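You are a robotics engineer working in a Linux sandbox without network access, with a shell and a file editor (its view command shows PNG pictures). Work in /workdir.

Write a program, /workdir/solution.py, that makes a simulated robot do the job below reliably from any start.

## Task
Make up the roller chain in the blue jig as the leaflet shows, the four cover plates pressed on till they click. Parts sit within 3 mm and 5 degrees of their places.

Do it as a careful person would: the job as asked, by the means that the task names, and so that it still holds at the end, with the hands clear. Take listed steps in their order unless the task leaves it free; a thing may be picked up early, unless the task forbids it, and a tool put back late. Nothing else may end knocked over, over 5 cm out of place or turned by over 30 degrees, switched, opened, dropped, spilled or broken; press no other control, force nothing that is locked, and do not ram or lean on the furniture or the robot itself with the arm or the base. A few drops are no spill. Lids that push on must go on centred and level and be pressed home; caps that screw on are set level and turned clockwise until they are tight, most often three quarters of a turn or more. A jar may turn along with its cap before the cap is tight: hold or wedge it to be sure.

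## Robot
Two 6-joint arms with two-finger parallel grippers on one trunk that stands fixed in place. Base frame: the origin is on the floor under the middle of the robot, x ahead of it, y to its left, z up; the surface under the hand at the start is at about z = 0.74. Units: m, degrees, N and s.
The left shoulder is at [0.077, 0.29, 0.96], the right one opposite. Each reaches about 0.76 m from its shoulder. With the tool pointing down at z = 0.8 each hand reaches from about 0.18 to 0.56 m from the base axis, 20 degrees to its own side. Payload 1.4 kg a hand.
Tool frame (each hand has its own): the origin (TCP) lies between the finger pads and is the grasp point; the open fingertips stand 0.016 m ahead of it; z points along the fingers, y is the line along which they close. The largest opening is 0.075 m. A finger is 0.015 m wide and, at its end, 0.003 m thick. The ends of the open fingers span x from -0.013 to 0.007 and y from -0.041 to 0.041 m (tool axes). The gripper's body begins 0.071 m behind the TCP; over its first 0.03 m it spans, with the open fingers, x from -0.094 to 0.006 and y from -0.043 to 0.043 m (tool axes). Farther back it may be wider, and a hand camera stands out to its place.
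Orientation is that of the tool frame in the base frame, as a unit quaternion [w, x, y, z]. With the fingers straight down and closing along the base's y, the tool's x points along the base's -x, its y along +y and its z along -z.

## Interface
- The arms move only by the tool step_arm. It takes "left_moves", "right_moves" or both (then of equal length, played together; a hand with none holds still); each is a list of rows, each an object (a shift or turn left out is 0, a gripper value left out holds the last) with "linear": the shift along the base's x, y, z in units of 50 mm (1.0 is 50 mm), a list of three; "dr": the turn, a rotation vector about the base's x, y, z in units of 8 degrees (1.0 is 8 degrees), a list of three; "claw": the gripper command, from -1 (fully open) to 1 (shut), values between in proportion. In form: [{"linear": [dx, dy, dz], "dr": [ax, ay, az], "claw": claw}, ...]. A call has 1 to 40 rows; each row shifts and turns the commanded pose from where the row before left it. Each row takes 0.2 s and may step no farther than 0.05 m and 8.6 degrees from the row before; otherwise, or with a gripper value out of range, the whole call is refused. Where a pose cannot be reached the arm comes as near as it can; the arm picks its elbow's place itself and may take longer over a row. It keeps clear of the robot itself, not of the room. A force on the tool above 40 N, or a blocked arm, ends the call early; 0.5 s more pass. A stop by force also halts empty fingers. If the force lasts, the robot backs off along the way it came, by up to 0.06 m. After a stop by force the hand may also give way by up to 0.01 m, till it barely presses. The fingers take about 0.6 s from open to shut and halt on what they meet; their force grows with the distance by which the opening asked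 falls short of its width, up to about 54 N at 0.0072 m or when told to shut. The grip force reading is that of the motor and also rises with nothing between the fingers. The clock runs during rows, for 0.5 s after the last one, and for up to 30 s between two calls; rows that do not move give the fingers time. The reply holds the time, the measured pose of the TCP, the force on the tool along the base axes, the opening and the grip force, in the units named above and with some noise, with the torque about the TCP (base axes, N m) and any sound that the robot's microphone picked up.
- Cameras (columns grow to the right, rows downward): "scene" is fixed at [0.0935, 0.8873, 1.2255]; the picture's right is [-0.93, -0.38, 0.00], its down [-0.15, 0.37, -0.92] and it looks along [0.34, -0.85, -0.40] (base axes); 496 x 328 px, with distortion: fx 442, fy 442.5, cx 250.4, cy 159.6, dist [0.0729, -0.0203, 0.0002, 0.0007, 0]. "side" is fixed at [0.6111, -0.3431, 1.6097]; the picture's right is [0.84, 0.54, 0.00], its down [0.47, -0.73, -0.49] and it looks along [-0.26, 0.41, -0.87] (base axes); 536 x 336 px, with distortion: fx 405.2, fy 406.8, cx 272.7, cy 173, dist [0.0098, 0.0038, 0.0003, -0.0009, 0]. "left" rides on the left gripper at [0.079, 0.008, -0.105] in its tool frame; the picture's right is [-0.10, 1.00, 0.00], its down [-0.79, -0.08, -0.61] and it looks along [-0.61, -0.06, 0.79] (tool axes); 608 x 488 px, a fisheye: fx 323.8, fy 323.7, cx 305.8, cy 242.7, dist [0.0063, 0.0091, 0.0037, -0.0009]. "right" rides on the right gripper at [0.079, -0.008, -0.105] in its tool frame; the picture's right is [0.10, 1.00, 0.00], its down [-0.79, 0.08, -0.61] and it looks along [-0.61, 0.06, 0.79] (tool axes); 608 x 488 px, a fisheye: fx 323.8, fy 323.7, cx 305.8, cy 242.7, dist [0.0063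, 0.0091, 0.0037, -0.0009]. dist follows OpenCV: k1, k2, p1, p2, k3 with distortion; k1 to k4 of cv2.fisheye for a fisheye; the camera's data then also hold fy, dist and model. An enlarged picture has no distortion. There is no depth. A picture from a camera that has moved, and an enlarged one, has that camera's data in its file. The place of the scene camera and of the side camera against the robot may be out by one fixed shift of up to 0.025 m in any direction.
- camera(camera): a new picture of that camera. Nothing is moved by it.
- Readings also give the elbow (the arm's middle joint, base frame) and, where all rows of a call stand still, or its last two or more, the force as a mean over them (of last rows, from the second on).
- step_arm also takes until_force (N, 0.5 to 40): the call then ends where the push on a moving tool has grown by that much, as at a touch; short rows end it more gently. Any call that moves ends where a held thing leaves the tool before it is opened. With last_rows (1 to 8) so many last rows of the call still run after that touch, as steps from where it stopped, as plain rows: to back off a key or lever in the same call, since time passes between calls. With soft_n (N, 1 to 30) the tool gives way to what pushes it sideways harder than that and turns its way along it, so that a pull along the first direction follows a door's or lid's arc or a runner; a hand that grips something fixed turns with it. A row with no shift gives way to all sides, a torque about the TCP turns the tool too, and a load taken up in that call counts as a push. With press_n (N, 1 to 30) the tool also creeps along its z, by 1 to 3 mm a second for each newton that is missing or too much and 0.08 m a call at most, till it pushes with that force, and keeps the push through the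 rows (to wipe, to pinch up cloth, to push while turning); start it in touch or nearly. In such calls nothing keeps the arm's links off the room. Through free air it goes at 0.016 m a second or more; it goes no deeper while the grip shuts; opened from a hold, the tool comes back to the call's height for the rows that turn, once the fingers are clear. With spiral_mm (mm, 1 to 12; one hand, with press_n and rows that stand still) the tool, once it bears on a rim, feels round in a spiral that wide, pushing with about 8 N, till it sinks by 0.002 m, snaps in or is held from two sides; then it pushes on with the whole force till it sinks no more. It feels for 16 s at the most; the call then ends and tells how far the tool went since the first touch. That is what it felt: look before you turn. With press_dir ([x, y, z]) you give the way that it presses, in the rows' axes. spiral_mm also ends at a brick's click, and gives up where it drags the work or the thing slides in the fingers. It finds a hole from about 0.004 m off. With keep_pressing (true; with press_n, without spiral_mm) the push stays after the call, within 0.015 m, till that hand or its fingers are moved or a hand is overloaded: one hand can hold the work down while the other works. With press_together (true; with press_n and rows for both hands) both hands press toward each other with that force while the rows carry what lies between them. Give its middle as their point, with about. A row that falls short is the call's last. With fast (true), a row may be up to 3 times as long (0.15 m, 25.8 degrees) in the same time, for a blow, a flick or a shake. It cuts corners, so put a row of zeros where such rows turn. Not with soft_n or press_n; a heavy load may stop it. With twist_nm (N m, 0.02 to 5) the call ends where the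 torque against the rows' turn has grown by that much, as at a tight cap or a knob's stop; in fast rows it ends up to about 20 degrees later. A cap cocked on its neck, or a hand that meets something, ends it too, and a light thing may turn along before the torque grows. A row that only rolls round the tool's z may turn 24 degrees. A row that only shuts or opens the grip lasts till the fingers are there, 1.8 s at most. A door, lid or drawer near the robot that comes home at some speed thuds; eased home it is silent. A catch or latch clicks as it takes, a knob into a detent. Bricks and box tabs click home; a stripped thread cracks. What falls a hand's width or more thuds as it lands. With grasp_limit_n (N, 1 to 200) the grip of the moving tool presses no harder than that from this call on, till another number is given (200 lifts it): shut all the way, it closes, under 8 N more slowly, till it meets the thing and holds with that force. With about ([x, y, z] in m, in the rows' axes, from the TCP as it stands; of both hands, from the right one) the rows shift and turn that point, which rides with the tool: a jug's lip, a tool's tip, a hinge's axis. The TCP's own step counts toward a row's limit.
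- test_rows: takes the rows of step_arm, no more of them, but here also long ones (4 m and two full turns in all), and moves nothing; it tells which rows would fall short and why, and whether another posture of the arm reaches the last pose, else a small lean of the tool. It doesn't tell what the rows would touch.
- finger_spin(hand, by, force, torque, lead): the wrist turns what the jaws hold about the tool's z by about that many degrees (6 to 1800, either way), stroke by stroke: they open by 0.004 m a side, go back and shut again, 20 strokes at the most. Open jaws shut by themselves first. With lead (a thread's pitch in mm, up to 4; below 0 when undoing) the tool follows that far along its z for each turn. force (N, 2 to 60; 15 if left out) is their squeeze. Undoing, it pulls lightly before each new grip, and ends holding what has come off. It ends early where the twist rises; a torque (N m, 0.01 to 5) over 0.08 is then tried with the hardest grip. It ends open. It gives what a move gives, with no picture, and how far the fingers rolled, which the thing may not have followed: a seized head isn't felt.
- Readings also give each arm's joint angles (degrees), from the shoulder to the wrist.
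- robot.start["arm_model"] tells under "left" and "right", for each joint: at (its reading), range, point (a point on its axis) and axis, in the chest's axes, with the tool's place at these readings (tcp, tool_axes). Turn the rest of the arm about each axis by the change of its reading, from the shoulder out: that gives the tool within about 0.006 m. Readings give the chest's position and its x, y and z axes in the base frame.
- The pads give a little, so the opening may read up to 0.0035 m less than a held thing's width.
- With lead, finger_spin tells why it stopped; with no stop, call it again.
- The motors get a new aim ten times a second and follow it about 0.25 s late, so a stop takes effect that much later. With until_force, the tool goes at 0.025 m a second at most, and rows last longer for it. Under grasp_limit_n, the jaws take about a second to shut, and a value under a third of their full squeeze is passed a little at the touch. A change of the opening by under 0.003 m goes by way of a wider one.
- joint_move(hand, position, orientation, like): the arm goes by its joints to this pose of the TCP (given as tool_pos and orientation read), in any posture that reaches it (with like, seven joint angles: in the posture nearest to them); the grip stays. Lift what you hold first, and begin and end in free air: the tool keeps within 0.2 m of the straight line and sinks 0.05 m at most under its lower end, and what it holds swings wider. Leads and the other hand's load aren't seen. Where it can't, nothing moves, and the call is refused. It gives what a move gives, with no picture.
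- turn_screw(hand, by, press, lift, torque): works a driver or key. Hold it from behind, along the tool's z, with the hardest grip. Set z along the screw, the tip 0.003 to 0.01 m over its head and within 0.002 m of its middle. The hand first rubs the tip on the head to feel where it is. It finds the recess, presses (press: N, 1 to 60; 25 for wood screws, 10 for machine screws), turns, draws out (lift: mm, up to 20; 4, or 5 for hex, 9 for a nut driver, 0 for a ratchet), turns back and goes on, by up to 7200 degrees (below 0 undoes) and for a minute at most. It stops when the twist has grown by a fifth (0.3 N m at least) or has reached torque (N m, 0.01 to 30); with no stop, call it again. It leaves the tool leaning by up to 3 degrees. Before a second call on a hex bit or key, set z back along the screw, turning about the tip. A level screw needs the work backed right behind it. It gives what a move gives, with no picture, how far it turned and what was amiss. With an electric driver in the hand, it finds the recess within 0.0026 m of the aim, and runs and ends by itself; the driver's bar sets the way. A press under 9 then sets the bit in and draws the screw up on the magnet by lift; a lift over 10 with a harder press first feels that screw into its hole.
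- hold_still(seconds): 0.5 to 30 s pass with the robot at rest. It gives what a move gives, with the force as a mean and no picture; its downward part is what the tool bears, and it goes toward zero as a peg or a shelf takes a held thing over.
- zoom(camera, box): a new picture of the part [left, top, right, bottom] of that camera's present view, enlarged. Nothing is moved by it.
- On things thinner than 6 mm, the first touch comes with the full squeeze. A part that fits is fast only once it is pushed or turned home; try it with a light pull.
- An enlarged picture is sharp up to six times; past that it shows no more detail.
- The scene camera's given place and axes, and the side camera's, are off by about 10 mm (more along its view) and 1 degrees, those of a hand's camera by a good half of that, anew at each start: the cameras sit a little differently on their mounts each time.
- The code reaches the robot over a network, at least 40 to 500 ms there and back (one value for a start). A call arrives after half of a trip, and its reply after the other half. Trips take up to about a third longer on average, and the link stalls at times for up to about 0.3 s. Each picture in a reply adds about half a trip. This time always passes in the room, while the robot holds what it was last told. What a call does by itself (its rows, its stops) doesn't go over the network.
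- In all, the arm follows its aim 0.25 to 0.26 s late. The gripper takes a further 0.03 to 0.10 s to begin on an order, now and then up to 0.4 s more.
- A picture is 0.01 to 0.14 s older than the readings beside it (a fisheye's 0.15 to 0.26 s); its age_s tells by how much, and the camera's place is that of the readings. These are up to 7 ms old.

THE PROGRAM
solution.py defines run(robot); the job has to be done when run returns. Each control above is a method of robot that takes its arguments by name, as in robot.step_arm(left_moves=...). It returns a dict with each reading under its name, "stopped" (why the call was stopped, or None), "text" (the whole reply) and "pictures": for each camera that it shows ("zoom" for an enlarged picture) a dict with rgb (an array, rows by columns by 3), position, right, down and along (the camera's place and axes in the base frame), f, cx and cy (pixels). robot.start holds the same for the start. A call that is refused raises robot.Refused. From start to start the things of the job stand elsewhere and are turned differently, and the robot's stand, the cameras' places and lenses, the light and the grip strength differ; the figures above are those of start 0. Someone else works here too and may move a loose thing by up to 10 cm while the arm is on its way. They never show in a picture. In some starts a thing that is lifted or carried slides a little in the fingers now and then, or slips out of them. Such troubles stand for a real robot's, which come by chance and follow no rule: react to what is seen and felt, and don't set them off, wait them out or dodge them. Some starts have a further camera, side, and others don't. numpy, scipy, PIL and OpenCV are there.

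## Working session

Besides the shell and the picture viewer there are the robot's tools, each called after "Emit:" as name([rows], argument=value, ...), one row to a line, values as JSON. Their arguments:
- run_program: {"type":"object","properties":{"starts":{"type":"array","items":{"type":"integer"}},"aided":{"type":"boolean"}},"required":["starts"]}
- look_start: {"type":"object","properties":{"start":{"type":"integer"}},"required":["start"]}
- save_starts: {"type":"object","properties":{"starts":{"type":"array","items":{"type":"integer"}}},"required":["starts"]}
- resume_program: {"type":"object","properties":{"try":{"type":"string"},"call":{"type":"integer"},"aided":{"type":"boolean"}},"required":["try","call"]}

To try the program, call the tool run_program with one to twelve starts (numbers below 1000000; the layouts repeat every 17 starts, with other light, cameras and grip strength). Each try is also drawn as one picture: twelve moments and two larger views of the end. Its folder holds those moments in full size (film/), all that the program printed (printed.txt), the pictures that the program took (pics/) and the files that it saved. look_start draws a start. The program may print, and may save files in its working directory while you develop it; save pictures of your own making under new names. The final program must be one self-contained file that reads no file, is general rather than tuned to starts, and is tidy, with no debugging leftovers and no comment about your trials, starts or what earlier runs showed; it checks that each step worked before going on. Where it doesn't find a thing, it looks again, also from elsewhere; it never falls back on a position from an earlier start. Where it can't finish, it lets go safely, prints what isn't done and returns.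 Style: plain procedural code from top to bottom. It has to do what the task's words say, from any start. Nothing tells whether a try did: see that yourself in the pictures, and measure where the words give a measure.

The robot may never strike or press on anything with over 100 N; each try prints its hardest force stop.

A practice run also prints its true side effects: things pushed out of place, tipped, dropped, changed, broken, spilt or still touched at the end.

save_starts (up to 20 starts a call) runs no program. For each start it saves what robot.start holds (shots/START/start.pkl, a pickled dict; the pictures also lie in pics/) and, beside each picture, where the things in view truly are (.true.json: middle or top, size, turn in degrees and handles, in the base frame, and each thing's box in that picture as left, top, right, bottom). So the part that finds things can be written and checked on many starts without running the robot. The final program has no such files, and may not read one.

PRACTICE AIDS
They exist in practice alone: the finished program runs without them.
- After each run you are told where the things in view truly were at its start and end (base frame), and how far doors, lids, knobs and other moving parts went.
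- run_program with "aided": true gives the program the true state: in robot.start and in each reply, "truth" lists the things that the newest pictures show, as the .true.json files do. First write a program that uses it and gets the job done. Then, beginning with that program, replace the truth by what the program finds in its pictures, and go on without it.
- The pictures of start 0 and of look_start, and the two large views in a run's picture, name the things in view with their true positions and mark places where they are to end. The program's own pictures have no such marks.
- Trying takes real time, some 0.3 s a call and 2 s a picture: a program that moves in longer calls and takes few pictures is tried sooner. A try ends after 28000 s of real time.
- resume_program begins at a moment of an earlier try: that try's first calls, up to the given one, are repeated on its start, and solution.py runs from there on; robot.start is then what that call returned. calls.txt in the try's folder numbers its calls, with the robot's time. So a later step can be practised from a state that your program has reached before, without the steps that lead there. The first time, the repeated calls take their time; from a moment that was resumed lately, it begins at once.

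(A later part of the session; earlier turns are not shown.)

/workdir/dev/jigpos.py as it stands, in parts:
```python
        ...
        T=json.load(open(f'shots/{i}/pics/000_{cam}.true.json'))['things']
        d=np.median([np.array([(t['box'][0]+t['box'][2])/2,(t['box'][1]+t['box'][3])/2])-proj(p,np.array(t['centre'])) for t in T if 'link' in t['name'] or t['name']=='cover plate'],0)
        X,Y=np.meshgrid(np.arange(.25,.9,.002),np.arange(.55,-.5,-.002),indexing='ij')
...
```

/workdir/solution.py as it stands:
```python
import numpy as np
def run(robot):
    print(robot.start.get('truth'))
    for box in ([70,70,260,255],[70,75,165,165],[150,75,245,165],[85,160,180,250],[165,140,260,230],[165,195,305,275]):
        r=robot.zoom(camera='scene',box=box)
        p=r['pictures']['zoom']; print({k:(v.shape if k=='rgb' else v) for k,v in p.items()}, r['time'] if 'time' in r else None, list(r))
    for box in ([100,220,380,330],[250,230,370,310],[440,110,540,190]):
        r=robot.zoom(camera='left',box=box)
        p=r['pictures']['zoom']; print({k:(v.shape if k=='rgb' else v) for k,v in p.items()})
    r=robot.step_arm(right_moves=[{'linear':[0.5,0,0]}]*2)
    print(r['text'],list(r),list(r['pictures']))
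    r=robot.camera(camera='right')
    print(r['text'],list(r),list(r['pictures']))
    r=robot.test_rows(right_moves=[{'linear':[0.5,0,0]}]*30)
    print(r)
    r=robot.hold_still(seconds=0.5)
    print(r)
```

View /workdir/dev/a.jpg

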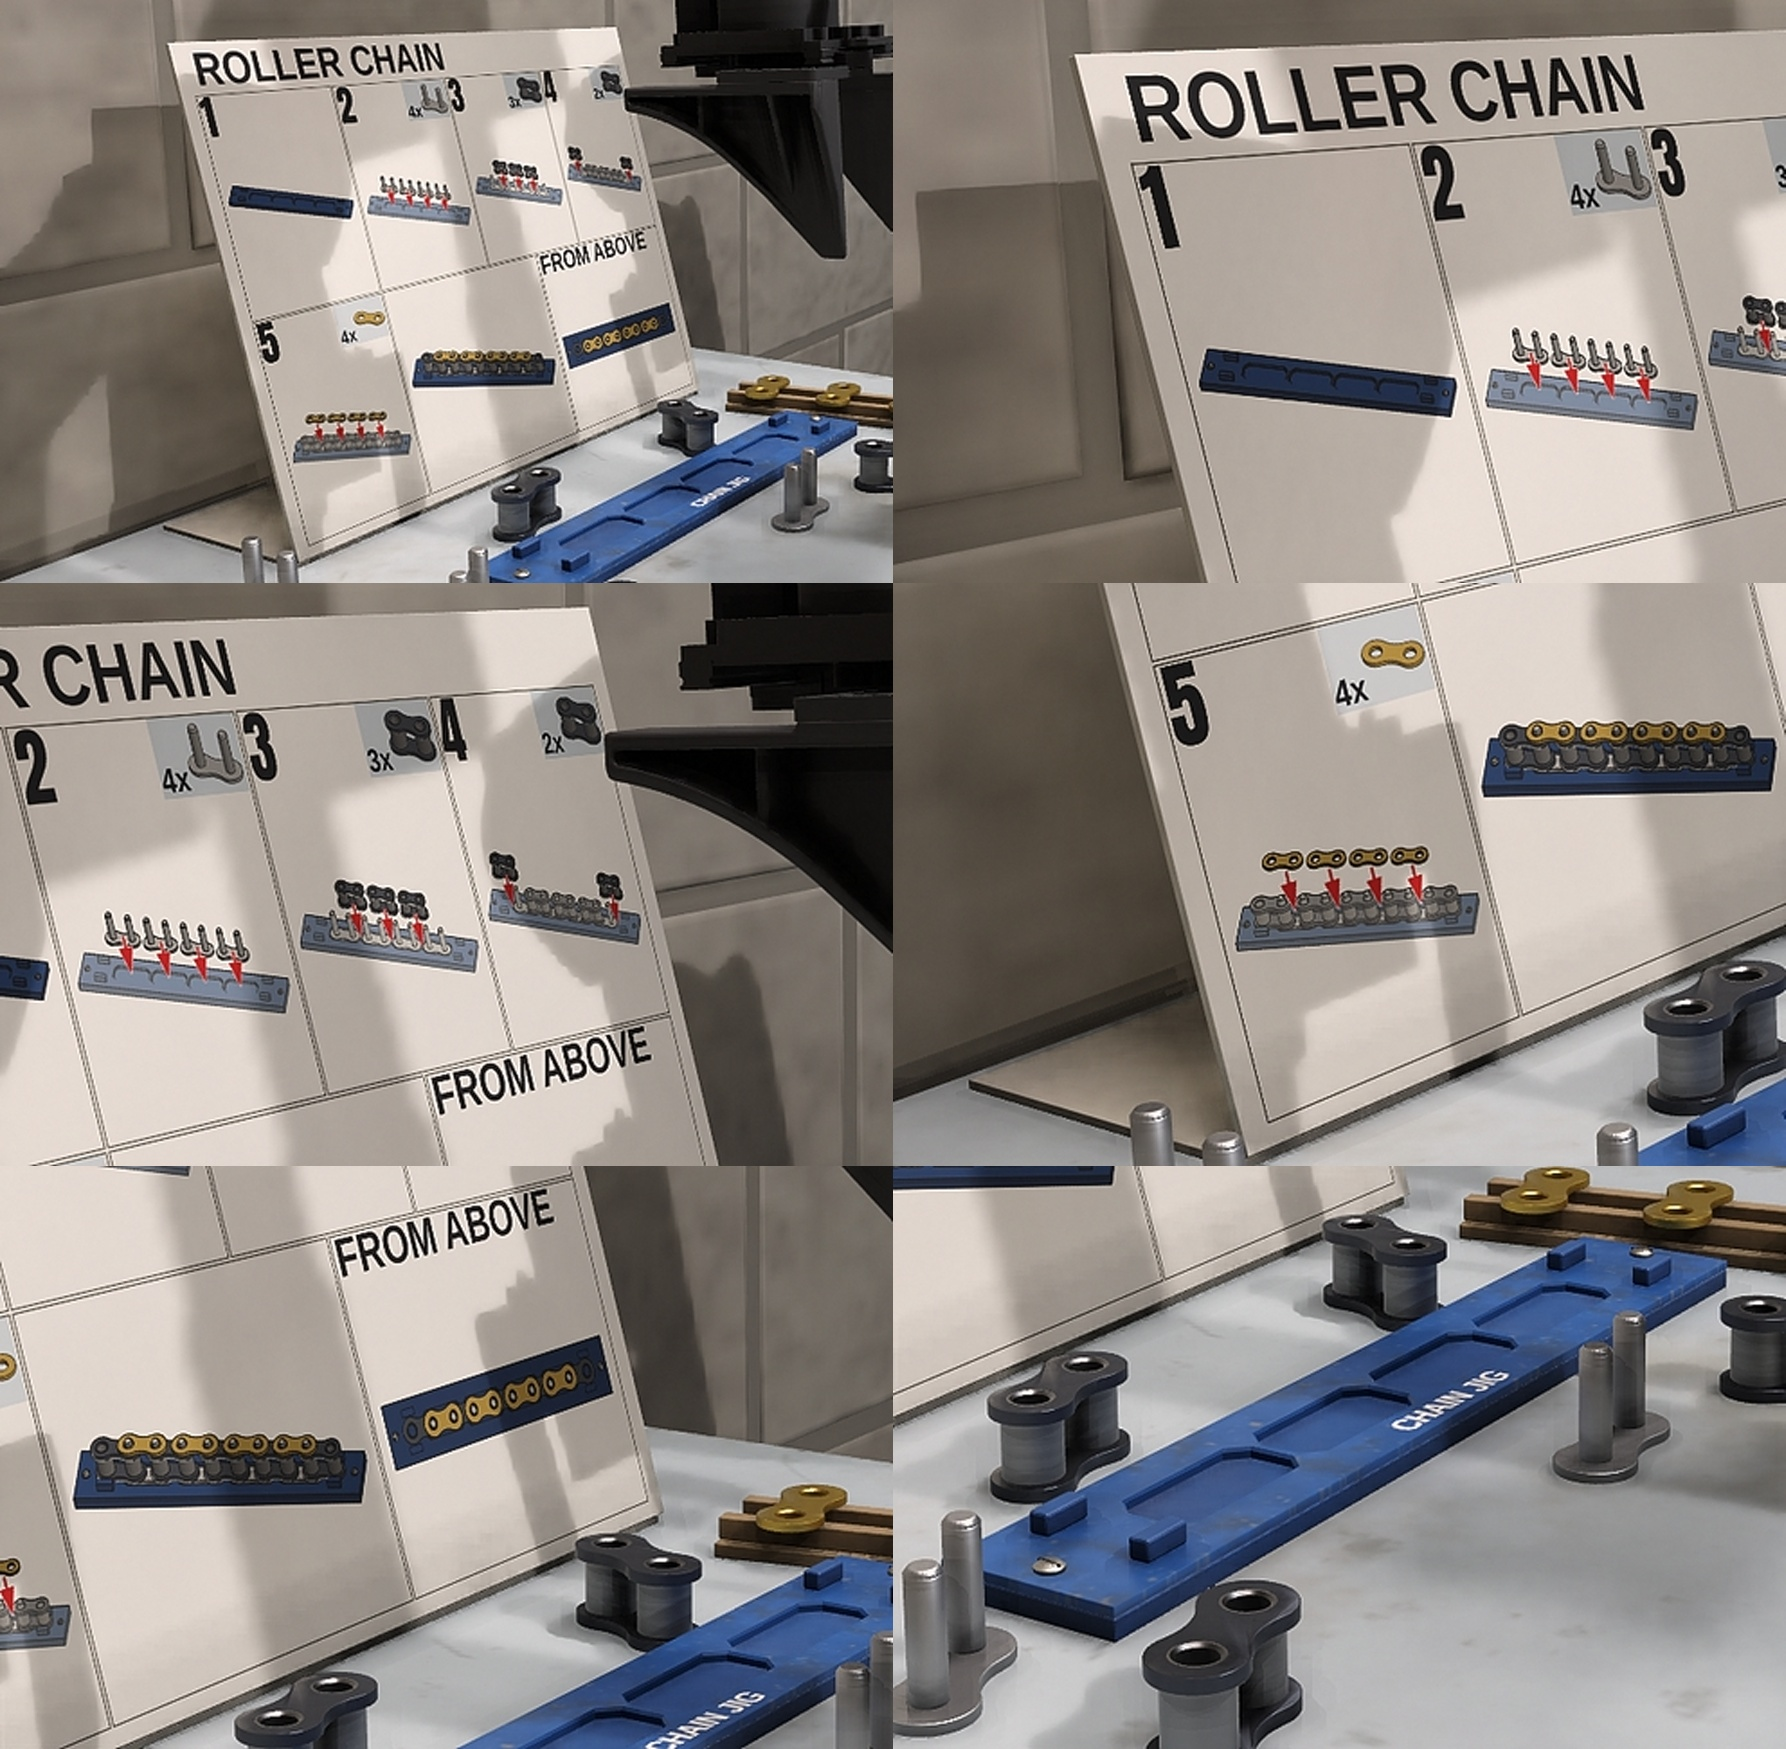

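```bash
cd /workdir; sed -i "s/for t in T if 'link' in t\['name'\] or t\['name'\]=='cover plate'\]/for t in T if 'box' in t and ('link' in t['name'] or t['name']=='cover plate')]/" dev/jigpos.py; python3 dev/jigpos.py
```

```text
0 [484.  74. 328.  60.  90.] [491.  57. 371.  73.  91.]
1 [539. 112. 248.  66.  90.] [538.  60. 394.  81.  92.]
2 [536.  40. 328.  60.  90.] [539.  53. 402.  79.  92.]
3 [535.  63. 363.  59.  89.] [534.  59. 375.  70.  91.]
4 [485.   6. 372.  62.  90.] [485.  13. 367.  65.  89.]
5 [536.  60. 360.  56.  90.] [536.  61. 374.  74.  90.]
6 [586.  56. 356.  60.  90.] [588.  56. 368.  72.  90.]
7 [535. -92. 361.  61.  91.] [539. -75. 403.  69.  88.]
8 [585.   8. 364.  60.  90.] [584.   7. 370.  68.  90.]
9 [488.  84. 205.  64.  91.] [487.   8. 369.  66.  91.]
10 [535.  61. 362.  60.  90.] [532.  61. 393.  69.  88.]
11 [483.  60. 352.  58.  90.] [481.  58. 397.  70.  89.]
12 [537. -39. 370.  58.  90.] [539. -44. 376.  78.  90.]
13 [538.  70. 240.  64.  90.] [535.  10. 365.  60.  91.]
14 [484. -37. 362.  60.  90.] [486. -39. 383.  79.  91.]
15 [484.  11. 367.  58.  89.] [487.  14. 393.  69.  89.]
16 [484.   8. 356.  60.  90.] [485.   8. 365.  63.  91.]
```

```bash
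cd /workdir; cat > dev/lib0.py <<'E'
import numpy as np, cv2, pickle, time
from scipy.spatial.transform import Rotation
def rot(v): return Rotation.from_rotvec(v).as_matrix()
def rotvec(R): return Rotation.from_matrix(R).as_rotvec()
def pose(R,p):
    T=np.eye(4); T[:3,:3]=R; T[:3,3]=p; return T
def tool(r,h):
    q=r[h+'_orientation']; return pose(Rotation.from_quat([*q[1:],q[0]]).as_matrix(),r[h+'_tool_pos'])
def hand_axes(yaw,tilt):
    "yaw 0: camera toward robot; tilt: fingers lean away from the camera side"
    return rot([0,0,np.radians(yaw)])@rot([0,np.radians(180-tilt),0])
def ik(h,T):
    s=1 if h=='left' else -1
    x,z=T[:3,0],T[:3,2]
    W=T[:3,3]-0.1665*z-0.0434*x-np.array([0.06,0.3*s,0.96])
    az=np.arctan2(W[1],W[0]); r=np.array([np.cos(az),np.sin(az),0]); n=np.array([-r[1],r[0],0])
    u=z-(z@n)*n; u/=np.linalg.norm(u)
    J=W-0.074*u; a,b=J@r-0.02,J[2]; d=np.hypot(a,b)
    L1,L2=0.264,0.2523
    c=(d*d-L1*L1-L2*L2)/(2*L1*L2); e=np.arccos(np.clip(c,-1,1))
    j2=np.arctan2(a,b)-np.arctan2(L2*np.sin(e),L1+L2*np.cos(e))
    j3=e+np.radians(13.8)
    j4=np.arctan2(u@r,u[2])%(2*np.pi)-j2-j3
    j5=np.arcsin(z@n)
    x0=np.cross(n,u)
    j6=np.arctan2(np.cross(x0,x)@z,x0@x)
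    return np.degrees([-s*az,j2,j3,j4,np.pi/2-s*j5,-s*j6]),d
E
cat > dev/t.py <<'E'
from lib0 import *
for i in (0,1,4):
    s=pickle.load(open(f'../shots/{i}/start.pkl','rb'))
    for h in ('left','right'): print(np.round(ik(h,tool(s,h))[0],1),s[h+'_joint angles'])
def ok(h,T):
    j,d=ik(h,T)
    return d<0.505 and -85<j[1]<115 and abs(j[3])<85 and 5<j[4]<175 and abs(j[5])<115
np.set_printoptions(linewidth=200)
for name,yaws in (('lengthwise',[0]),('across cam+y',[-90]),('across cam-y',[90]),('diag',[30]),('diag',[45])):
  for h in ('left','right'):
    print(name,h,yaws)
    for x in (0.485,0.535,0.585):
        row=[]
        for y in np.arange(-0.22,0.2,0.04):
            ts=[t for t in sorted(range(-60,66,1),key=abs) if all(ok(h,pose(hand_axes(yaws[0]*(-1 if h=='left' and name=='diag' else 1),t),[x,y,z])) for z in (0.775,0.81))]
            row.append('%4d'%ts[0] if ts else '   .')
        print('  ',x,*row)
print('        ',*['%4d'%round(y*100) for y in np.arange(-0.22,0.2,0.04)])
E
cd dev; python3 t.py
```

```text
[29.7 13.1 94.8 71.9 89.8 29.5] [29.7, 13.2, 0.0, 94.7, 72.0, 90.2, 29.5]
[30.  13.5 94.3 72.  89.9 29.7] [29.9, 13.7, 0.0, 94.0, 72.1, 90.1, 29.7]
[30.7 15.  92.4 72.4 90.3 30.6] [30.7, 15.2, 0.0, 92.2, 72.5, 89.7, 30.5]
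[-31.4   5.3 104.1  70.2  89.2 -31.3] [-31.3, 5.4, 0.0, 104.0, 70.2, 90.8, -31.2]
[-37.   24.1  80.5  75.1  89.3 -36.9] [-37.0, 24.1, 0.0, 80.5, 75.0, 90.7, -36.9]
[40.6  9.5 88.8 81.7 90.2 40.5] [40.5, 9.7, 0.0, 88.6, 81.7, 89.7, 40.4]
lengthwise left [0]
   0.485    .   57   44   33   23   15    9    3    0    0    0
   0.535    .    .   54   43   34   27   20   15   11    7    4
   0.585    .    .    .   55   45   38   32   26   22   19   16
lengthwise right [0]
   0.485    0    0    0    0    3    9   15   23   33   44   57
   0.535    2    4    7   11   15   20   27   34   43   54    .
   0.585   14   16   19   22   26   32   38   45   55    .    .
across cam+y left [-90]
   0.485   61   51   42   34   26   17    8    0    0    0    0
   0.535    .    .   59   50   43   35   27   19   10    0    0
   0.585    .    .    .    .   65   60   55   51   47   46    .
across cam+y right [-90]
   0.485    0    0    0    0    0  -18    .    .    .    .    .
   0.535    0    0    0    0    0   -8    .    .    .    .    .
   0.585    .    .  -32  -34  -38  -45    .    .    .    .    .
across cam-y left [90]
   0.485    .    .    .    .    .    .  -18    0    0    0    0
   0.535    .    .    .    .    .    .   -8    0    0    0    0
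   0.585    .    .    .    .    .    .  -45  -38  -34  -32    .
across cam-y right [90]
   0.485    0    0    0    0    0    8   17   26   34   42   51
   0.535    0    0    0   10   19   27   35   43   50   59    .
   0.585    .    .   46   47   51   55   60   65    .    .    .
diag left [30]
   0.485   51   42   34   27   20   14    9    4    0    0    0
   0.535   61   51   43   36   29   24   19   14   11    7    4
   0.585    .   62   53   45   39   34   29   25   21   19   16
diag right [30]
   0.485    0    0    0    0    4    9   14   20   27   34   42
   0.535    2    4    7   11   14   19   24   29   36   43   51
   0.585   14   16   19   21   25   29   34   39   45   53   62
diag left [45]
   0.485   48   40   33   26   20   14    9    4    0    0    0
   0.535   58   49   42   35   29   24   19   15   11    7    4
   0.585    .   61   52   45   40   34   30   26   22   19   17
diag right [45]
   0.485    0    0    0    0    4    9   14   20   26   33   40
   0.535    1    4    7   11   15   19   24   29   35   42   49
   0.585   15   17   19   22   26   30   34   40   45   52   61
          -22  -18  -14  -10   -6   -2    2    6   10   14   18
```

```bash
cd /workdir; cat >> dev/lib0.py <<'E'
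CMD={}
def rows_to(h,T,step=0.03,turn=7.0,claw=None,n=None):
    A=CMD[h]; d=T[:3,3]-A[:3,3]; w=rotvec(T[:3,:3]@A[:3,:3].T)
    n=n or max(1,int(np.ceil(max(np.linalg.norm(d)/step,np.degrees(np.linalg.norm(w))/turn))))
    row={'linear':(d/n/0.05).tolist(),'dr':(np.degrees(w)/n/8).tolist()}
    if claw is not None: row['claw']=claw
    CMD[h]=T.copy()
    return [dict(row) for _ in range(n)]
def go(robot,h,T,wait=0,claw=None,step=0.03,**kw):
    return robot.step_arm(**{h+'_moves':rows_to(h,T,claw=claw,step=step)+[{'linear':[0,0,0]}]*wait},**kw)
def err(r,h,T=None):
    T=CMD[h] if T is None else T; M=tool(r,h)
    return np.round(np.r_[(M[:3,3]-T[:3,3])*1000,np.degrees(rotvec(M[:3,:3]@T[:3,:3].T))],2)
np.set_printoptions(suppress=True,linewidth=200,precision=4)
E
cat > dev/e1.py <<'E'
def run(robot):
    for h in ('left','right'): CMD[h]=tool(robot.start,h)
    h='left'
    go(robot,'right',pose(hand_axes(0,0),[0.3,-0.35,0.93]))
    T0=pose(hand_axes(0,28),[0.53,0.1,0.83])
    r=go(robot,h,T0); print(err(r,h),r['time'])
    for i in range(4):
        r=robot.hold_still(seconds=0.5); print('hold',err(r,h),r['time'],r['left_mean force'])
    for ax in range(3):
        for d in (1,1,1,1,-1,-1,-1,-1,-.5,-.5,.5,.5):
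            T=CMD[h].copy(); T[ax,3]+=d/1000
            r=go(robot,h,T); print(ax,d,err(r,h),'abs',err(r,h,T0)[:3],r['left_contact_force'],r['time'])
    for ax in range(3):
        for d in (1,1,-1,-1):
            T=CMD[h].copy(); T[:3,:3]=rot(np.eye(3)[ax]*np.radians(d))@T[:3,:3]
            r=go(robot,h,T); print('r',ax,d,err(r,h),r['time'])
    for ax in range(3):
        for d in (20,-20,-20,20):
            T=CMD[h].copy(); T[ax,3]+=d/1000
            r=go(robot,h,T); print(ax,d,err(r,h),r['left_contact_force'],r['time'])
            r=robot.hold_still(seconds=1); print('   hold',err(r,h),r['left_mean force'])
E
cat dev/lib0.py dev/e1.py > solution.py
```

```text
(no output)
```

Emit:
run_program(starts=[2])

```text
start 2: the program ran to its end; ended at 79 s after 78 calls; force stops 0; side effects: none; picture: runs/004_start2/film.png
truly, at the start (base frame, m): pin link middle [0.461, 0.048, 0.76], turned 100.0 degrees; pin link middle [0.384, 0.357, 0.76], turned 55.0 degrees; pin link middle [0.628, 0.318, 0.76], turned 173.0 degrees; pin link middle [0.526, 0.279, 0.76], turned -65.0 degrees; roller link middle [0.534, 0.367, 0.754], turned -90.0 degrees; roller link middle [0.596, 0.149, 0.754], turned -81.0 degrees; roller link middle [0.431, -0.029, 0.754], turned 17.0 degrees; roller link middle [0.449, 0.265, 0.754], turned 104.0 degrees; roller link middle [0.597, -0.031, 0.754], turned 159.0 degrees; cover plate middle [0.427, -0.179, 0.757], turned -77.0 degrees; cover plate middle [0.484, -0.168, 0.757], turned -82.0 degrees; cover plate middle [0.541, -0.157, 0.757], turned -78.0 degrees; cover plate middle [0.598, -0.147, 0.757], turned -76.0 degrees; cover plate rest middle [0.512, -0.163, 0.747], turned 11.0 degrees; small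 thread die middle [0.44, 0.46, 0.745], turned -102.0 degrees; largest thread die middle [0.535, 0.455, 0.749], turned -80.0 degrees
truly, at the end (base frame, m): pin link middle [0.461, 0.048, 0.76], turned 100.0 degrees; pin link middle [0.384, 0.357, 0.76], turned 55.0 degrees; pin link middle [0.628, 0.318, 0.76], turned 173.0 degrees; pin link middle [0.526, 0.279, 0.76], turned -65.0 degrees; roller link middle [0.534, 0.367, 0.754], turned -90.0 degrees; roller link middle [0.596, 0.149, 0.754], turned -81.0 degrees; roller link middle [0.431, -0.029, 0.754], turned 17.0 degrees; roller link middle [0.449, 0.265, 0.754], turned 104.0 degrees; roller link middle [0.597, -0.031, 0.754], turned 159.0 degrees; cover plate middle [0.427, -0.179, 0.757], turned -77.0 degrees; cover plate middle [0.484, -0.168, 0.757], turned -82.0 degrees; cover plate middle [0.541, -0.157, 0.757], turned -78.0 degrees; cover plate middle [0.598, -0.147, 0.757], turned -76.0 degrees; leaflet middle [0.724, 0.06, 0.887], turned -90.0 degrees; cover plate rest middle [0.512, -0.163, 0.747], turned 11.0 degrees; largest thread die middle [0.535, 0.455, 0.749], turned -80.0 degrees
4  0.  ] abs [-0.4  0.2 -2. ] [0.5, 0.1, 0.9] 36.7
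2 -0.5 [-0.4   0.2  -0.9   0.    0.34  0.  ] abs [-0.4  0.2 -1.9] [-0.2, -1.1, 0.6] 37.5
2 0.5 [-0.4   0.2  -1.4   0.    0.34  0.  ] abs [-0.4  0.2 -1.9] [0.6, -0.5, 0.7] 38.4
2 0.5 [-1.3   0.4  -2.5   0.11  0.46  0.03] abs [-1.3  0.4 -2.5] [1.3, -0.5, -0.2] 39.2
r 0 1 [-1.2   1.1  -2.    0.    0.23  0.25] 40.1
r 0 1 [-0.8  -0.1   0.7   0.06 -0.24  0.27] 41.1
r 0 -1 [ 0.4  -0.4   0.4   0.2  -0.13 -0.06] 42.0
r 0 -1 [-0.8  -1.1  -0.8   0.64  0.23 -0.19] 42.8
r 1 1 [-0.7  -1.1   1.7   0.19 -0.18 -0.31] 43.6
r 1 1 [ 0.2  -0.5   1.5   0.22 -0.35  0.05] 44.5
r 1 -1 [-0.2  -0.1  -2.7   0.14  0.18 -0.08] 45.3
r 1 -1 [-0.9  -0.3  -3.1   0.25  0.59 -0.06] 46.1
r 2 1 [-1.7  -0.1  -4.1   0.19  0.46 -0.36] 47.0
r 2 1 [-1.1   0.7  -3.8   0.13  0.35 -0.67] 47.8
r 2 -1 [-1.5   0.8  -3.8   0.47  0.46 -0.06] 48.7
r 2 -1 [-0.1   0.7  -3.    0.17  0.23  0.28] 49.5
0 20 [ 0.3  -1.4   3.5  -0.14 -0.82  0.08] [-8.0, 4.4, -0.6] 50.3
   hold [ 0.2  -1.4   2.3  -0.14 -0.71  0.08] [-3.03, 0.92, 0.07]
0 -20 [-0.5   2.1  -5.4   0.47  0.59 -0.  ] [7.6, -4.1, -0.6] 52.8
   hold [-0.7   2.2  -5.9   0.47  0.71 -0.  ] [2.67, -1.01, -0.68]
0 -20 [-0.1   0.1  -2.6   0.28  0.34 -0.17] [5.7, -2.8, -0.2] 55.3
   hold [-0.2   0.4  -3.    0.28  0.46 -0.17] [2.31, -0.86, -0.32]
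0 20 [ 0.6  -1.9   2.9  -0.11 -0.6  -0.03] [-9.0, 2.9, 0.1] 57.7
   hold [ 0.8  -2.1   3.   -0.11 -0.71 -0.03] [-2.71, 0.98, 0.12]
1 20 [-0.6   0.4  -4.2   0.44  0.46  0.11] [8.2, -4.4, -1.3] 60.2
   hold [-1.    0.1  -4.6   0.56  0.46  0.14] [1.38, -0.68, -0.76]
1 -20 [ 2.5   0.    3.9  -0.22 -0.71 -0.06] [1.7, 0.2, 0.2] 62.7
   hold [ 2.6  -0.1   3.7  -0.22 -0.71 -0.06] [-1.32, 1.24, 0.33]
1 -20 [ 0.   -0.3   1.1  -0.08 -0.35 -0.14] [-3.5, 3.1, 0.1] 65.2
   hold [ 0.1  -0.3   1.3  -0.06 -0.35 -0.25] [-1.81, 1.26, -0.12]
1 20 [-2.1  -1.   -5.3   0.47  0.46 -0.  ] [3.5, -2.0, -0.1] 67.6
   hold [-2.2  -1.   -5.6   0.56  0.46  0.14] [2.06, -1.33, -0.37]
2 20 [-0.9  -0.8  -4.3   0.33  0.09  0.08] [-2.3, 1.5, -2.1] 70.1
   hold [-0.8  -0.5  -4.7   0.33  0.09  0.08] [-0.4, -0.3, -0.96]
2 -20 [ 1.6  -1.4   5.7  -0.14 -0.71  0.08] [-0.8, -0.1, 1.3] 72.6
   hold [ 1.3  -1.6   4.3  -0.03 -0.6   0.11] [-0.58, -0.05, 0.67]
2 -20 [ 0.6  -1.5   2.1   0.19 -0.24  0.17] [0.2, -0.8, 0.4] 75.0
   hold [ 0.7  -1.4   2.2   0.19 -0.24  0.17] [0.27, -0.41, 0.42]
2 20 [-2.5  -0.9  -7.    0.58  0.46  0.03] [-3.9, 2.7, -1.7] 77.5
   hold [-1.8   0.3  -6.7   0.56  0.46  0.14] [0.09, -0.3, -1.38]
```

```bash
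cd /workdir; cat runs/$(ls runs | tail -1)/printed.txt
```

```text
[-0.6   1.4   1.6  -0.06  0.34  0.22] 4.4
hold [-0.7   1.2   1.8  -0.06  0.34  0.22] 5.6 [-2.01, 1.56, 0.27]
hold [-0.7   1.2   1.8  -0.06  0.34  0.22] 6.7 [-2.15, 1.23, 0.12]
hold [-0.7   1.1   1.9  -0.06  0.34  0.22] 7.8 [-2.29, 1.54, 0.2]
hold [-0.7   1.1   1.9  -0.06  0.34  0.22] 9.0 [-2.23, 1.33, 0.12]
0 1 [-0.3   0.6   1.3  -0.03  0.23  0.11] abs [0.7 0.6 1.3] [-1.9, 1.0, 0.3] 9.8
0 1 [ 0.7  -0.1   2.2  -0.17 -0.02  0.19] abs [ 2.7 -0.1  2.2] [-1.9, 1.6, -0.2] 10.7
0 1 [-0.3   0.    2.3  -0.17 -0.02  0.19] abs [2.7 0.  2.3] [-2.5, 0.4, 0.0] 11.5
0 1 [ 0.3  -0.7   2.1  -0.17 -0.02  0.19] abs [ 4.3 -0.7  2.1] [-2.2, 1.1, 0.3] 12.3
0 -1 [ 1.2  -0.8   2.2  -0.17 -0.13  0.19] abs [ 4.2 -0.8  2.2] [0.7, -0.3, -0.5] 13.2
0 -1 [ 0.9   0.1   0.4  -0.14  0.23  0.08] abs [2.9 0.1 0.4] [2.0, -0.2, -0.4] 14.0
0 -1 [ 0.4  -0.2  -0.3  -0.06  0.34  0.22] abs [ 1.4 -0.2 -0.3] [7.5, -3.7, -0.7] 14.9
0 -1 [ 0.7   1.4  -2.1   0.06  0.46  0.25] abs [ 0.7  1.4 -2.1] [8.2, -3.9, -1.4] 15.7
0 -0.5 [ 0.4   0.6  -2.6   0.08  0.59  0.14] abs [-0.1  0.6 -2.6] [1.9, -0.4, 0.3] 16.6
0 -0.5 [ 0.3   0.2  -2.6   0.11  0.71  0.03] abs [-0.7  0.2 -2.6] [2.4, 0.6, -0.5] 17.4
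0 0.5 [-0.3   0.3  -2.9   0.22  0.71  0.06] abs [-0.8  0.3 -2.9] [2.3, -1.2, 0.3] 18.2
0 0.5 [-0.7   0.7  -2.9   0.19  0.71  0.17] abs [-0.7  0.7 -2.9] [1.3, -1.1, -0.1] 19.1
1 1 [-0.8  -0.3  -3.    0.19  0.71  0.17] abs [-0.8  0.7 -3. ] [1.0, -0.1, -0.5] 19.9
1 1 [-1.    0.4  -3.4   0.17  0.71  0.28] abs [-1.   2.4 -3.4] [-0.3, 0.5, -0.3] 20.7
1 1 [-0.9  -0.2  -3.1   0.17  0.71  0.28] abs [-0.9  2.8 -3.1] [1.6, -1.2, -1.1] 21.6
1 1 [-0.5  -0.9  -3.9   0.17  0.71  0.28] abs [-0.5  3.1 -3.9] [1.9, -1.7, -0.2] 22.4
1 -1 [-0.4  -0.5  -3.1   0.08  0.46  0.14] abs [-0.4  2.5 -3.1] [7.9, -3.9, -0.7] 23.2
1 -1 [-1.8  -1.3  -4.7   0.19  0.59  0.17] abs [-1.8  0.7 -4.7] [-4.9, 3.2, -0.2] 24.1
1 -1 [-1.7  -0.5  -4.7   0.14  0.59 -0.08] abs [-1.7  0.5 -4.7] [-5.0, 2.5, 0.3] 24.9
1 -1 [-1.5   1.   -4.4   0.11  0.46  0.03] abs [-1.5  1.  -4.4] [-1.1, 0.3, -0.9] 25.8
1 -0.5 [-1.5   1.3  -4.3   0.11  0.46  0.03] abs [-1.5  0.8 -4.3] [-0.8, 1.0, 0.5] 26.6
1 -0.5 [-0.6   1.1  -3.    0.    0.34  0.  ] abs [-0.6  0.1 -3. ] [-6.7, 3.5, -1.2] 27.5
1 0.5 [-0.6   0.2  -2.6   0.    0.34  0.  ] abs [-0.6 -0.3 -2.6] [-1.6, 0.1, -0.2] 28.3
1 0.5 [-0.4   0.1  -2.5   0.    0.34  0.  ] abs [-0.4  0.1 -2.5] [3.2, -0.7, -0.4] 29.1
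2 1 [ 0.2   1.4  -3.   -0.06  0.34  0.22] abs [ 0.2  1.4 -2. ] [6.0, -2.3, -1.2] 30.0
2 1 [-1.3  -0.4  -4.2   0.11  0.46  0.03] abs [-1.3 -0.4 -2.2] [-0.8, 0.1, -1.0] 30.8
2 1 [-0.6   1.7  -4.5   0.08  0.46  0.14] abs [-0.6  1.7 -1.5] [0.2, 0.4, -3.9] 31.6
2 1 [-1.5   0.8  -5.9   0.11  0.46  0.03] abs [-1.5  0.8 -1.9] [0.4, -0.1, -1.7] 32.5
2 -1 [-1.4   0.3  -4.8   0.11  0.46  0.03] abs [-1.4  0.3 -1.8] [-0.4, 0.5, -1.3] 33.3
2 -1 [-1.3   0.7  -4.1   0.11  0.46  0.03] abs [-1.3  0.7 -2.1] [-0.1, -1.1, 0.9] 34.2
2 -1 [-1.5  -0.4  -3.1   0.14  0.46 -0.08] abs [-1.5 -0.4 -2.1] [-2.4, 1.8, 1.2] 35.0
2 -1 [-0.8   0.2  -1.9   0.11  0.34  0.03] abs [-0.8  0.2 -1.9] [1.1, 0.1, 0.5] 35.9
2 -0.5 [-0.4   0.2  -1.5   0.    0.34  0.  ] abs [-0.4  0.2 -2. ] [0.5, 0.1, 0.9] 36.7
2 -0.5 [-0.4   0.2  -0.9   0.    0.34  0.  ] abs [-0.4  0.2 -1.9] [-0.2, -1.1, 0.6] 37.5
2 0.5 [-0.4   0.2  -1.4   0.    0.34  0.  ] abs [-0.4  0.2 -1.9] [0.6, -0.5, 0.7] 38.4
2 0.5 [-1.3   0.4  -2.5   0.11  0.46  0.03] abs [-1.3  0.4 -2.5] [1.3, -0.5, -0.2] 39.2
r 0 1 [-1.2   1.1  -2.    0.    0.23  0.25] 40.1
r 0 1 [-0.8  -0.1   0.7   0.06 -0.24  0.27] 41.1
r 0 -1 [ 0.4  -0.4   0.4   0.2  -0.13 -0.06] 42.0
r 0 -1 [-0.8  -1.1  -0.8   0.64  0.23 -0.19] 42.8
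r 1 1 [-0.7  -1.1   1.7   0.19 -0.18 -0.31] 43.6
r 1 1 [ 0.2  -0.5   1.5   0.22 -0.35  0.05] 44.5
r 1 -1 [-0.2  -0.1  -2.7   0.14  0.18 -0.08] 45.3
r 1 -1 [-0.9  -0.3  -3.1   0.25  0.59 -0.06] 46.1
r 2 1 [-1.7  -0.1  -4.1   0.19  0.46 -0.36] 47.0
r 2 1 [-1.1   0.7  -3.8   0.13  0.35 -0.67] 47.8
r 2 -1 [-1.5   0.8  -3.8   0.47  0.46 -0.06] 48.7
r 2 -1 [-0.1   0.7  -3.    0.17  0.23  0.28] 49.5
0 20 [ 0.3  -1.4   3.5  -0.14 -0.82  0.08] [-8.0, 4.4, -0.6] 50.3
   hold [ 0.2  -1.4   2.3  -0.14 -0.71  0.08] [-3.03, 0.92, 0.07]
0 -20 [-0.5   2.1  -5.4   0.47  0.59 -0.  ] [7.6, -4.1, -0.6] 52.8
   hold [-0.7   2.2  -5.9   0.47  0.71 -0.  ] [2.67, -1.01, -0.68]
0 -20 [-0.1   0.1  -2.6   0.28  0.34 -0.17] [5.7, -2.8, -0.2] 55.3
   hold [-0.2   0.4  -3.    0.28  0.46 -0.17] [2.31, -0.86, -0.32]
0 20 [ 0.6  -1.9   2.9  -0.11 -0.6  -0.03] [-9.0, 2.9, 0.1] 57.7
   hold [ 0.8  -2.1   3.   -0.11 -0.71 -0.03] [-2.71, 0.98, 0.12]
1 20 [-0.6   0.4  -4.2   0.44  0.46  0.11] [8.2, -4.4, -1.3] 60.2
   hold [-1.    0.1  -4.6   0.56  0.46  0.14] [1.38, -0.68, -0.76]
1 -20 [ 2.5   0.    3.9  -0.22 -0.71 -0.06] [1.7, 0.2, 0.2] 62.7
   hold [ 2.6  -0.1   3.7  -0.22 -0.71 -0.06] [-1.32, 1.24, 0.33]
1 -20 [ 0.   -0.3   1.1  -0.08 -0.35 -0.14] [-3.5, 3.1, 0.1] 65.2
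   hold [ 0.1  -0.3   1.3  -0.06 -0.35 -0.25] [-1.81, 1.26, -0.12]
1 20 [-2.1  -1.   -5.3   0.47  0.46 -0.  ] [3.5, -2.0, -0.1] 67.6
   hold [-2.2  -1.   -5.6   0.56  0.46  0.14] [2.06, -1.33, -0.37]
2 20 [-0.9  -0.8  -4.3   0.33  0.09  0.08] [-2.3, 1.5, -2.1] 70.1
   hold [-0.8  -0.5  -4.7   0.33  0.09  0.08] [-0.4, -0.3, -0.96]
2 -20 [ 1.6  -1.4   5.7  -0.14 -0.71  0.08] [-0.8, -0.1, 1.3] 72.6
   hold [ 1.3  -1.6   4.3  -0.03 -0.6   0.11] [-0.58, -0.05, 0.67]
2 -20 [ 0.6  -1.5   2.1   0.19 -0.24  0.17] [0.2, -0.8, 0.4] 75.0
   hold [ 0.7  -1.4   2.2   0.19 -0.24  0.17] [0.27, -0.41, 0.42]
2 20 [-2.5  -0.9  -7.    0.58  0.46  0.03] [-3.9, 2.7, -1.7] 77.5
   hold [-1.8   0.3  -6.7   0.56  0.46  0.14] [0.09, -0.3, -1.38]
```

```bash
cd /workdir; cat > dev/e2.py <<'E'
def jerr(r,h): return np.round(ik(h,tool(r,h))[0]-ik(h,CMD[h])[0],2)
def run(robot):
    for h in ('left','right'): CMD[h]=tool(robot.start,h)
    h='left'
    go(robot,'right',pose(hand_axes(0,0),[0.3,-0.35,0.93]))
    T0=pose(hand_axes(0,28),[0.53,0.1,0.83])
    def sh(d): 
        T=T0.copy(); T[:3,3]+=np.array(d)/1000; return T
    def show(n,r): print(n,err(r,h),jerr(r,h),r['left_contact_force'],r['time'])
    show('arrive',go(robot,h,T0))
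    for i in range(3): show('zero',robot.step_arm(left_moves=[{'linear':[0,0,0]}]))
    for step in (0.03,0.004):
      for i in range(3):
        show('up',go(robot,h,sh([0,0,20]),wait=2)); show('down %g'%step,go(robot,h,T0,step=step,wait=2))
    show('up',go(robot,h,sh([0,0,20]),wait=2))
    for z in range(18,-1,-2): show('z%d'%z,go(robot,h,sh([0,0,z])))
    for x in np.arange(.3,3,.3): show('x%.1f'%x,go(robot,h,sh([x,0,0])))
    for x in np.arange(.3,3,.3): show('y%.1f'%x,go(robot,h,sh([2.7,x,0])))
    for i in range(4):
        go(robot,h,sh([[20,0,0],[0,20,0],[0,0,20],[-10,-10,20]][i]))
        rows=[]
        for k,a in enumerate([8,6,5,4,3,2.5,2,1.5,1,.5]):
            rows+=rows_to(h,sh(np.array([.3,.3,1])*a*(-1)**k),n=1)+[{'linear':[0,0,0]}]
        rows+=rows_to(h,T0,n=1)
        show('dither',robot.step_arm(left_moves=rows))
E
cat dev/lib0.py dev/e2.py > solution.py
```

```text
(no output)
```

Emit:
run_program(starts=[2])

```text
start 2: the program ran to its end; ended at 74 s after 56 calls; force stops 0; side effects: none; picture: runs/005_start2/film.png
truly, at the start (base frame, m): pin link middle [0.461, 0.048, 0.76], turned 100.0 degrees; pin link middle [0.384, 0.357, 0.76], turned 55.0 degrees; pin link middle [0.628, 0.318, 0.76], turned 173.0 degrees; pin link middle [0.526, 0.279, 0.76], turned -65.0 degrees; roller link middle [0.534, 0.367, 0.754], turned -90.0 degrees; roller link middle [0.596, 0.149, 0.754], turned -81.0 degrees; roller link middle [0.431, -0.029, 0.754], turned 17.0 degrees; roller link middle [0.449, 0.265, 0.754], turned 104.0 degrees; roller link middle [0.597, -0.031, 0.754], turned 159.0 degrees; cover plate middle [0.427, -0.179, 0.757], turned -77.0 degrees; cover plate middle [0.484, -0.168, 0.757], turned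 -82.0 degrees; cover plate middle [0.541, -0.157, 0.757], turned -78.0 degrees; cover plate middle [0.598, -0.147, 0.757], turned -76.0 degrees; cover plate rest middle [0.512, -0.163, 0.747], turned 11.0 degrees; small thread die middle [0.44, 0.46, 0.745], turned -102.0 degrees; largest thread die middle [0.535, 0.455, 0.749], turned -80.0 degrees
truly, at the end (base frame, m): pin link middle [0.461, 0.048, 0.76], turned 100.0 degrees; pin link middle [0.384, 0.357, 0.76], turned 55.0 degrees; pin link middle [0.628, 0.318, 0.76], turned 173.0 degrees; pin link middle [0.526, 0.279, 0.76], turned -65.0 degrees; roller link middle [0.534, 0.367, 0.754], turned -90.0 degrees; roller link middle [0.596, 0.149, 0.754], turned -81.0 degrees; roller link middle [0.431, -0.029, 0.754], turned 17.0 degrees; roller link middle [0.449, 0.265, 0.754], turned 104.0 degrees; roller link middle [0.597, -0.031, 0.754], turned 159.0 degrees; cover plate middle [0.427, -0.179, 0.757], turned -77.0 degrees; cover plate middle [0.484, -0.168, 0.757], turned -82.0 degrees; cover plate middle [0.541, -0.157, 0.757], turned -78.0 degrees; cover plate middle [0.598, -0.147, 0.757], turned -76.0 degrees; leaflet middle [0.724, 0.06, 0.887], turned -90.0 degrees; cover plate rest middle [0.512, -0.163, 0.747], turned 11.0 degrees; largest thread die middle [0.535, 0.455, 0.749], turned -80.0 degrees
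3, 0.6] 34.5
x0.3 [ 0.7  -0.7   4.7  -0.14 -0.24  0.08] [ 0.04 -0.38 -0.39  0.51 -0.03  0.12] [-0.6, 0.6, 0.0] 35.3
x0.6 [ 0.4  -0.7   4.7  -0.14 -0.24  0.08] [ 0.05 -0.44 -0.28  0.47 -0.04  0.14] [-0.4, 0.7, 0.7] 36.1
x0.9 [ 0.1  -0.7   4.7  -0.14 -0.24  0.08] [ 0.07 -0.5  -0.17  0.42 -0.04  0.15] [0.8, 0.6, 0.4] 37.0
x1.2 [-0.3  -0.7   4.6  -0.14 -0.24  0.08] [ 0.09 -0.57 -0.02  0.35 -0.05  0.17] [-1.0, -0.1, 0.9] 37.8
x1.5 [-0.4  -0.5   2.7  -0.14 -0.13  0.08] [ 0.06 -0.38  0.07  0.17  0.    0.16] [-2.3, 1.1, -0.6] 38.6
x1.8 [-0.6  -0.5   2.7  -0.14 -0.13  0.08] [ 0.07 -0.42  0.14  0.14 -0.    0.17] [-0.6, 1.5, -0.1] 39.5
x2.1 [-0.9  -0.4   2.7  -0.14 -0.13  0.08] [ 0.07 -0.49  0.27  0.08 -0.    0.17] [-2.0, 1.3, 0.1] 40.3
x2.4 [-1.1  -0.4   2.7  -0.14 -0.13  0.08] [ 0.08 -0.53  0.34  0.05 -0.01  0.18] [-2.0, 1.8, 0.0] 41.2
x2.7 [-0.3  -0.1   2.6  -0.14 -0.24  0.08] [ 0.02 -0.48  0.3  -0.08 -0.02  0.11] [-1.9, 1.7, -0.4] 42.0
x3.0 [-0.2  -0.5   2.5  -0.14 -0.24  0.08] [ 0.06 -0.41  0.2  -0.04 -0.04  0.14] [-4.1, 2.4, 0.5] 42.9
y0.3 [ 0.2  -1.2   2.8  -0.14 -0.24  0.08] [ 0.12 -0.28 -0.1   0.15 -0.07  0.2 ] [1.1, -1.3, 0.6] 43.7
y0.6 [ 0.1  -1.4   2.6  -0.14 -0.24  0.08] [ 0.15 -0.27 -0.08  0.11 -0.08  0.22] [-0.4, -0.1, 0.3] 44.5
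y0.9 [ 0.1  -1.7   2.6  -0.14 -0.24  0.08] [ 0.18 -0.24 -0.13  0.14 -0.09  0.25] [-0.1, -0.2, 0.0] 45.4
y1.2 [ 0.4  -1.5   2.6  -0.14 -0.24  0.08] [ 0.14 -0.19 -0.21  0.17 -0.07  0.22] [-0.3, -0.2, 0.9] 46.2
y1.5 [ 0.4  -1.8   2.5  -0.14 -0.24  0.08] [ 0.17 -0.16 -0.25  0.18 -0.09  0.25] [0.1, 0.6, -0.1] 47.0
y1.8 [ 0.3  -2.1   2.5  -0.14 -0.24  0.08] [ 0.21 -0.15 -0.27  0.2  -0.11  0.28] [0.1, -0.7, -0.5] 47.9
y2.1 [ 0.5  -2.1   2.5  -0.14 -0.24  0.08] [ 0.2  -0.11 -0.34  0.23 -0.1   0.27] [1.0, 0.3, 0.0] 48.7
y2.4 [ 0.5  -2.3   2.5  -0.03 -0.24  0.11] [ 0.26 -0.04 -0.46  0.34 -0.23  0.31] [0.8, -0.2, 0.2] 49.6
y2.7 [ 0.5  -2.5   2.4  -0.03 -0.24  0.11] [ 0.28 -0.02 -0.48  0.34 -0.24  0.33] [0.8, -0.5, -0.4] 50.4
y3.0 [-0.6  -1.3   0.9  -0.06 -0.02  0.22] [ 0.17 -0.07 -0.09  0.2  -0.13  0.38] [3.0, -1.9, 0.1] 51.3
dither [-1.1   0.5  -3.    0.22  0.34  0.06] [ 0.03  0.31  0.05  0.05 -0.09  0.05] [-0.2, 0.3, -0.2] 56.9
dither [-0.5  -0.1   0.1  -0.03  0.09  0.11] [ 0.02 -0.03 -0.01  0.14  0.    0.15] [-1.8, 0.2, 0.6] 62.6
dither [-0.1  -0.1   0.8  -0.03 -0.02  0.11] [ 0.02 -0.08 -0.04  0.12 -0.04  0.13] [-0.3, 0.3, 0.1] 68.3
dither [ 0.6  -0.2   0.5   0.08 -0.13  0.14] [ 0.05  0.05 -0.18  0.07 -0.2   0.11] [0.0, 0.1, 0.8] 74.0
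```

```bash
cd /workdir; head -28 runs/$(ls runs | tail -1)/printed.txt
```

```text
arrive [-0.6   1.4   1.6  -0.06  0.34  0.22] [-0.18 -0.13 -0.26  0.7   0.16  0.13] [-5.9, 3.3, 0.2] 4.4
zero [-0.7   1.2   1.8  -0.06  0.34  0.22] [-0.15 -0.14 -0.28  0.74  0.14  0.15] [-2.4, 1.4, 1.0] 5.3
zero [-0.7   1.2   1.8  -0.06  0.34  0.22] [-0.15 -0.14 -0.28  0.74  0.14  0.15] [-2.8, 0.2, 0.2] 6.1
zero [-0.7   1.2   1.8  -0.06  0.34  0.22] [-0.15 -0.14 -0.28  0.74  0.14  0.15] [-2.3, 1.4, 0.0] 7.0
up [-1.2   1.4  -6.6   0.22  0.93  0.06] [-0.15  0.88 -0.25  0.3   0.21 -0.01] [0.7, -0.1, -0.9] 8.2
down 0.03 [ 1.6  -0.1   4.9  -0.28 -0.24  0.17] [-0.11 -0.31 -0.54  0.54  0.11  0.12] [-1.1, 0.2, 0.8] 9.4
up [-2.    1.7  -7.5   0.33  0.82  0.08] [-0.09  0.7   0.3  -0.12  0.04  0.01] [0.3, 0.2, -1.8] 10.7
down 0.03 [ 1.8  -0.2   6.   -0.39 -0.49  0.14] [-0.11 -0.58 -0.26  0.24  0.12  0.09] [0.2, -0.4, 1.1] 11.9
up [-1.9   1.8  -6.7   0.19  0.82  0.17] [-0.15  0.61  0.27 -0.05  0.14  0.09] [-0.4, 0.7, -0.6] 13.2
down 0.03 [ 1.8  -0.3   6.   -0.39 -0.49  0.14] [-0.1  -0.57 -0.28  0.25  0.11  0.1 ] [-0.4, -0.2, 0.7] 14.4
up [-1.9   1.   -7.6   0.22  0.82  0.06] [-0.06  0.76  0.24 -0.15  0.13  0.06] [-0.7, 0.4, -1.4] 15.6
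down 0.004 [ 0.6  -0.4   4.3  -0.14 -0.24  0.08] [ 0.01 -0.4  -0.25  0.4  -0.02  0.1 ] [0.4, 1.6, 0.4] 17.9
up [-1.6   1.   -6.5   0.19  0.71  0.17] [-0.06  0.66  0.18 -0.08  0.06  0.15] [-0.3, 0.2, -1.4] 19.1
down 0.004 [ 0.9  -0.7   3.9  -0.14 -0.24  0.08] [ 0.03 -0.28 -0.38  0.4  -0.03  0.11] [-0.7, 0.1, 1.1] 21.3
up [-2.1   0.7  -6.7   0.22  0.82  0.06] [-0.02  0.68  0.15  0.02  0.11  0.1 ] [0.3, 0.8, -1.1] 22.6
down 0.004 [ 0.6  -0.6   5.   -0.11 -0.24 -0.03] [ 0.03 -0.43 -0.36  0.53 -0.    0.  ] [0.2, 0.3, 1.1] 24.8
up [-1.5   0.4  -5.8   0.22  0.71  0.06] [ 0.    0.69 -0.04  0.11  0.06  0.1 ] [-0.5, 1.1, -1.3] 26.1
z18 [-1.5  -0.2  -3.8   0.22  0.59  0.06] [ 0.08  0.53 -0.2   0.34 -0.02  0.15] [5.8, -2.7, -0.1] 26.9
z16 [-0.7  -0.6  -1.8   0.22  0.46  0.06] [ 0.11  0.49 -0.57  0.62 -0.08  0.15] [1.3, -1.2, 0.8] 27.7
z14 [ 0.3  -0.3  -0.1   0.11  0.34  0.03] [ 0.    0.41 -0.81  0.76  0.03  0.05] [1.1, -0.4, 0.7] 28.6
z12 [ 0.2  -0.3   0.2   0.    0.23  0.  ] [-0.01  0.24 -0.53  0.51  0.09  0.03] [0.4, 0.5, 0.7] 29.4
z10 [-0.1  -0.8   1.1   0.    0.23  0.  ] [ 0.06  0.16 -0.61  0.68  0.06  0.1 ] [3.1, -2.1, 0.4] 30.2
z8 [-0.7  -0.4   1.2   0.    0.23  0.  ] [ 0.04 -0.02 -0.33  0.57  0.07  0.08] [-4.3, 2.6, 0.5] 31.1
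z6 [ 0.6  -0.4   3.2  -0.14 -0.13  0.08] [-0.01 -0.22 -0.34  0.4   0.03  0.1 ] [0.0, 0.0, 0.4] 31.9
z4 [ 0.2  -1.1   4.   -0.22 -0.24 -0.06] [ 0.07 -0.42 -0.13  0.26  0.08  0.06] [-0.5, 0.9, 2.0] 32.8
z2 [ 0.5  -1.5   4.2  -0.22 -0.24 -0.06] [ 0.1  -0.34 -0.32  0.37  0.07  0.08] [-3.3, 1.0, 1.2] 33.6
z0 [ 0.9  -0.9   4.7  -0.11 -0.24 -0.03] [ 0.05 -0.32 -0.49  0.55 -0.01  0.02] [-0.4, 0.3, 0.6] 34.5
x0.3 [ 0.7  -0.7   4.7  -0.14 -0.24  0.08] [ 0.04 -0.38 -0.39  0.51 -0.03  0.12] [-0.6, 0.6, 0.0] 35.3
```

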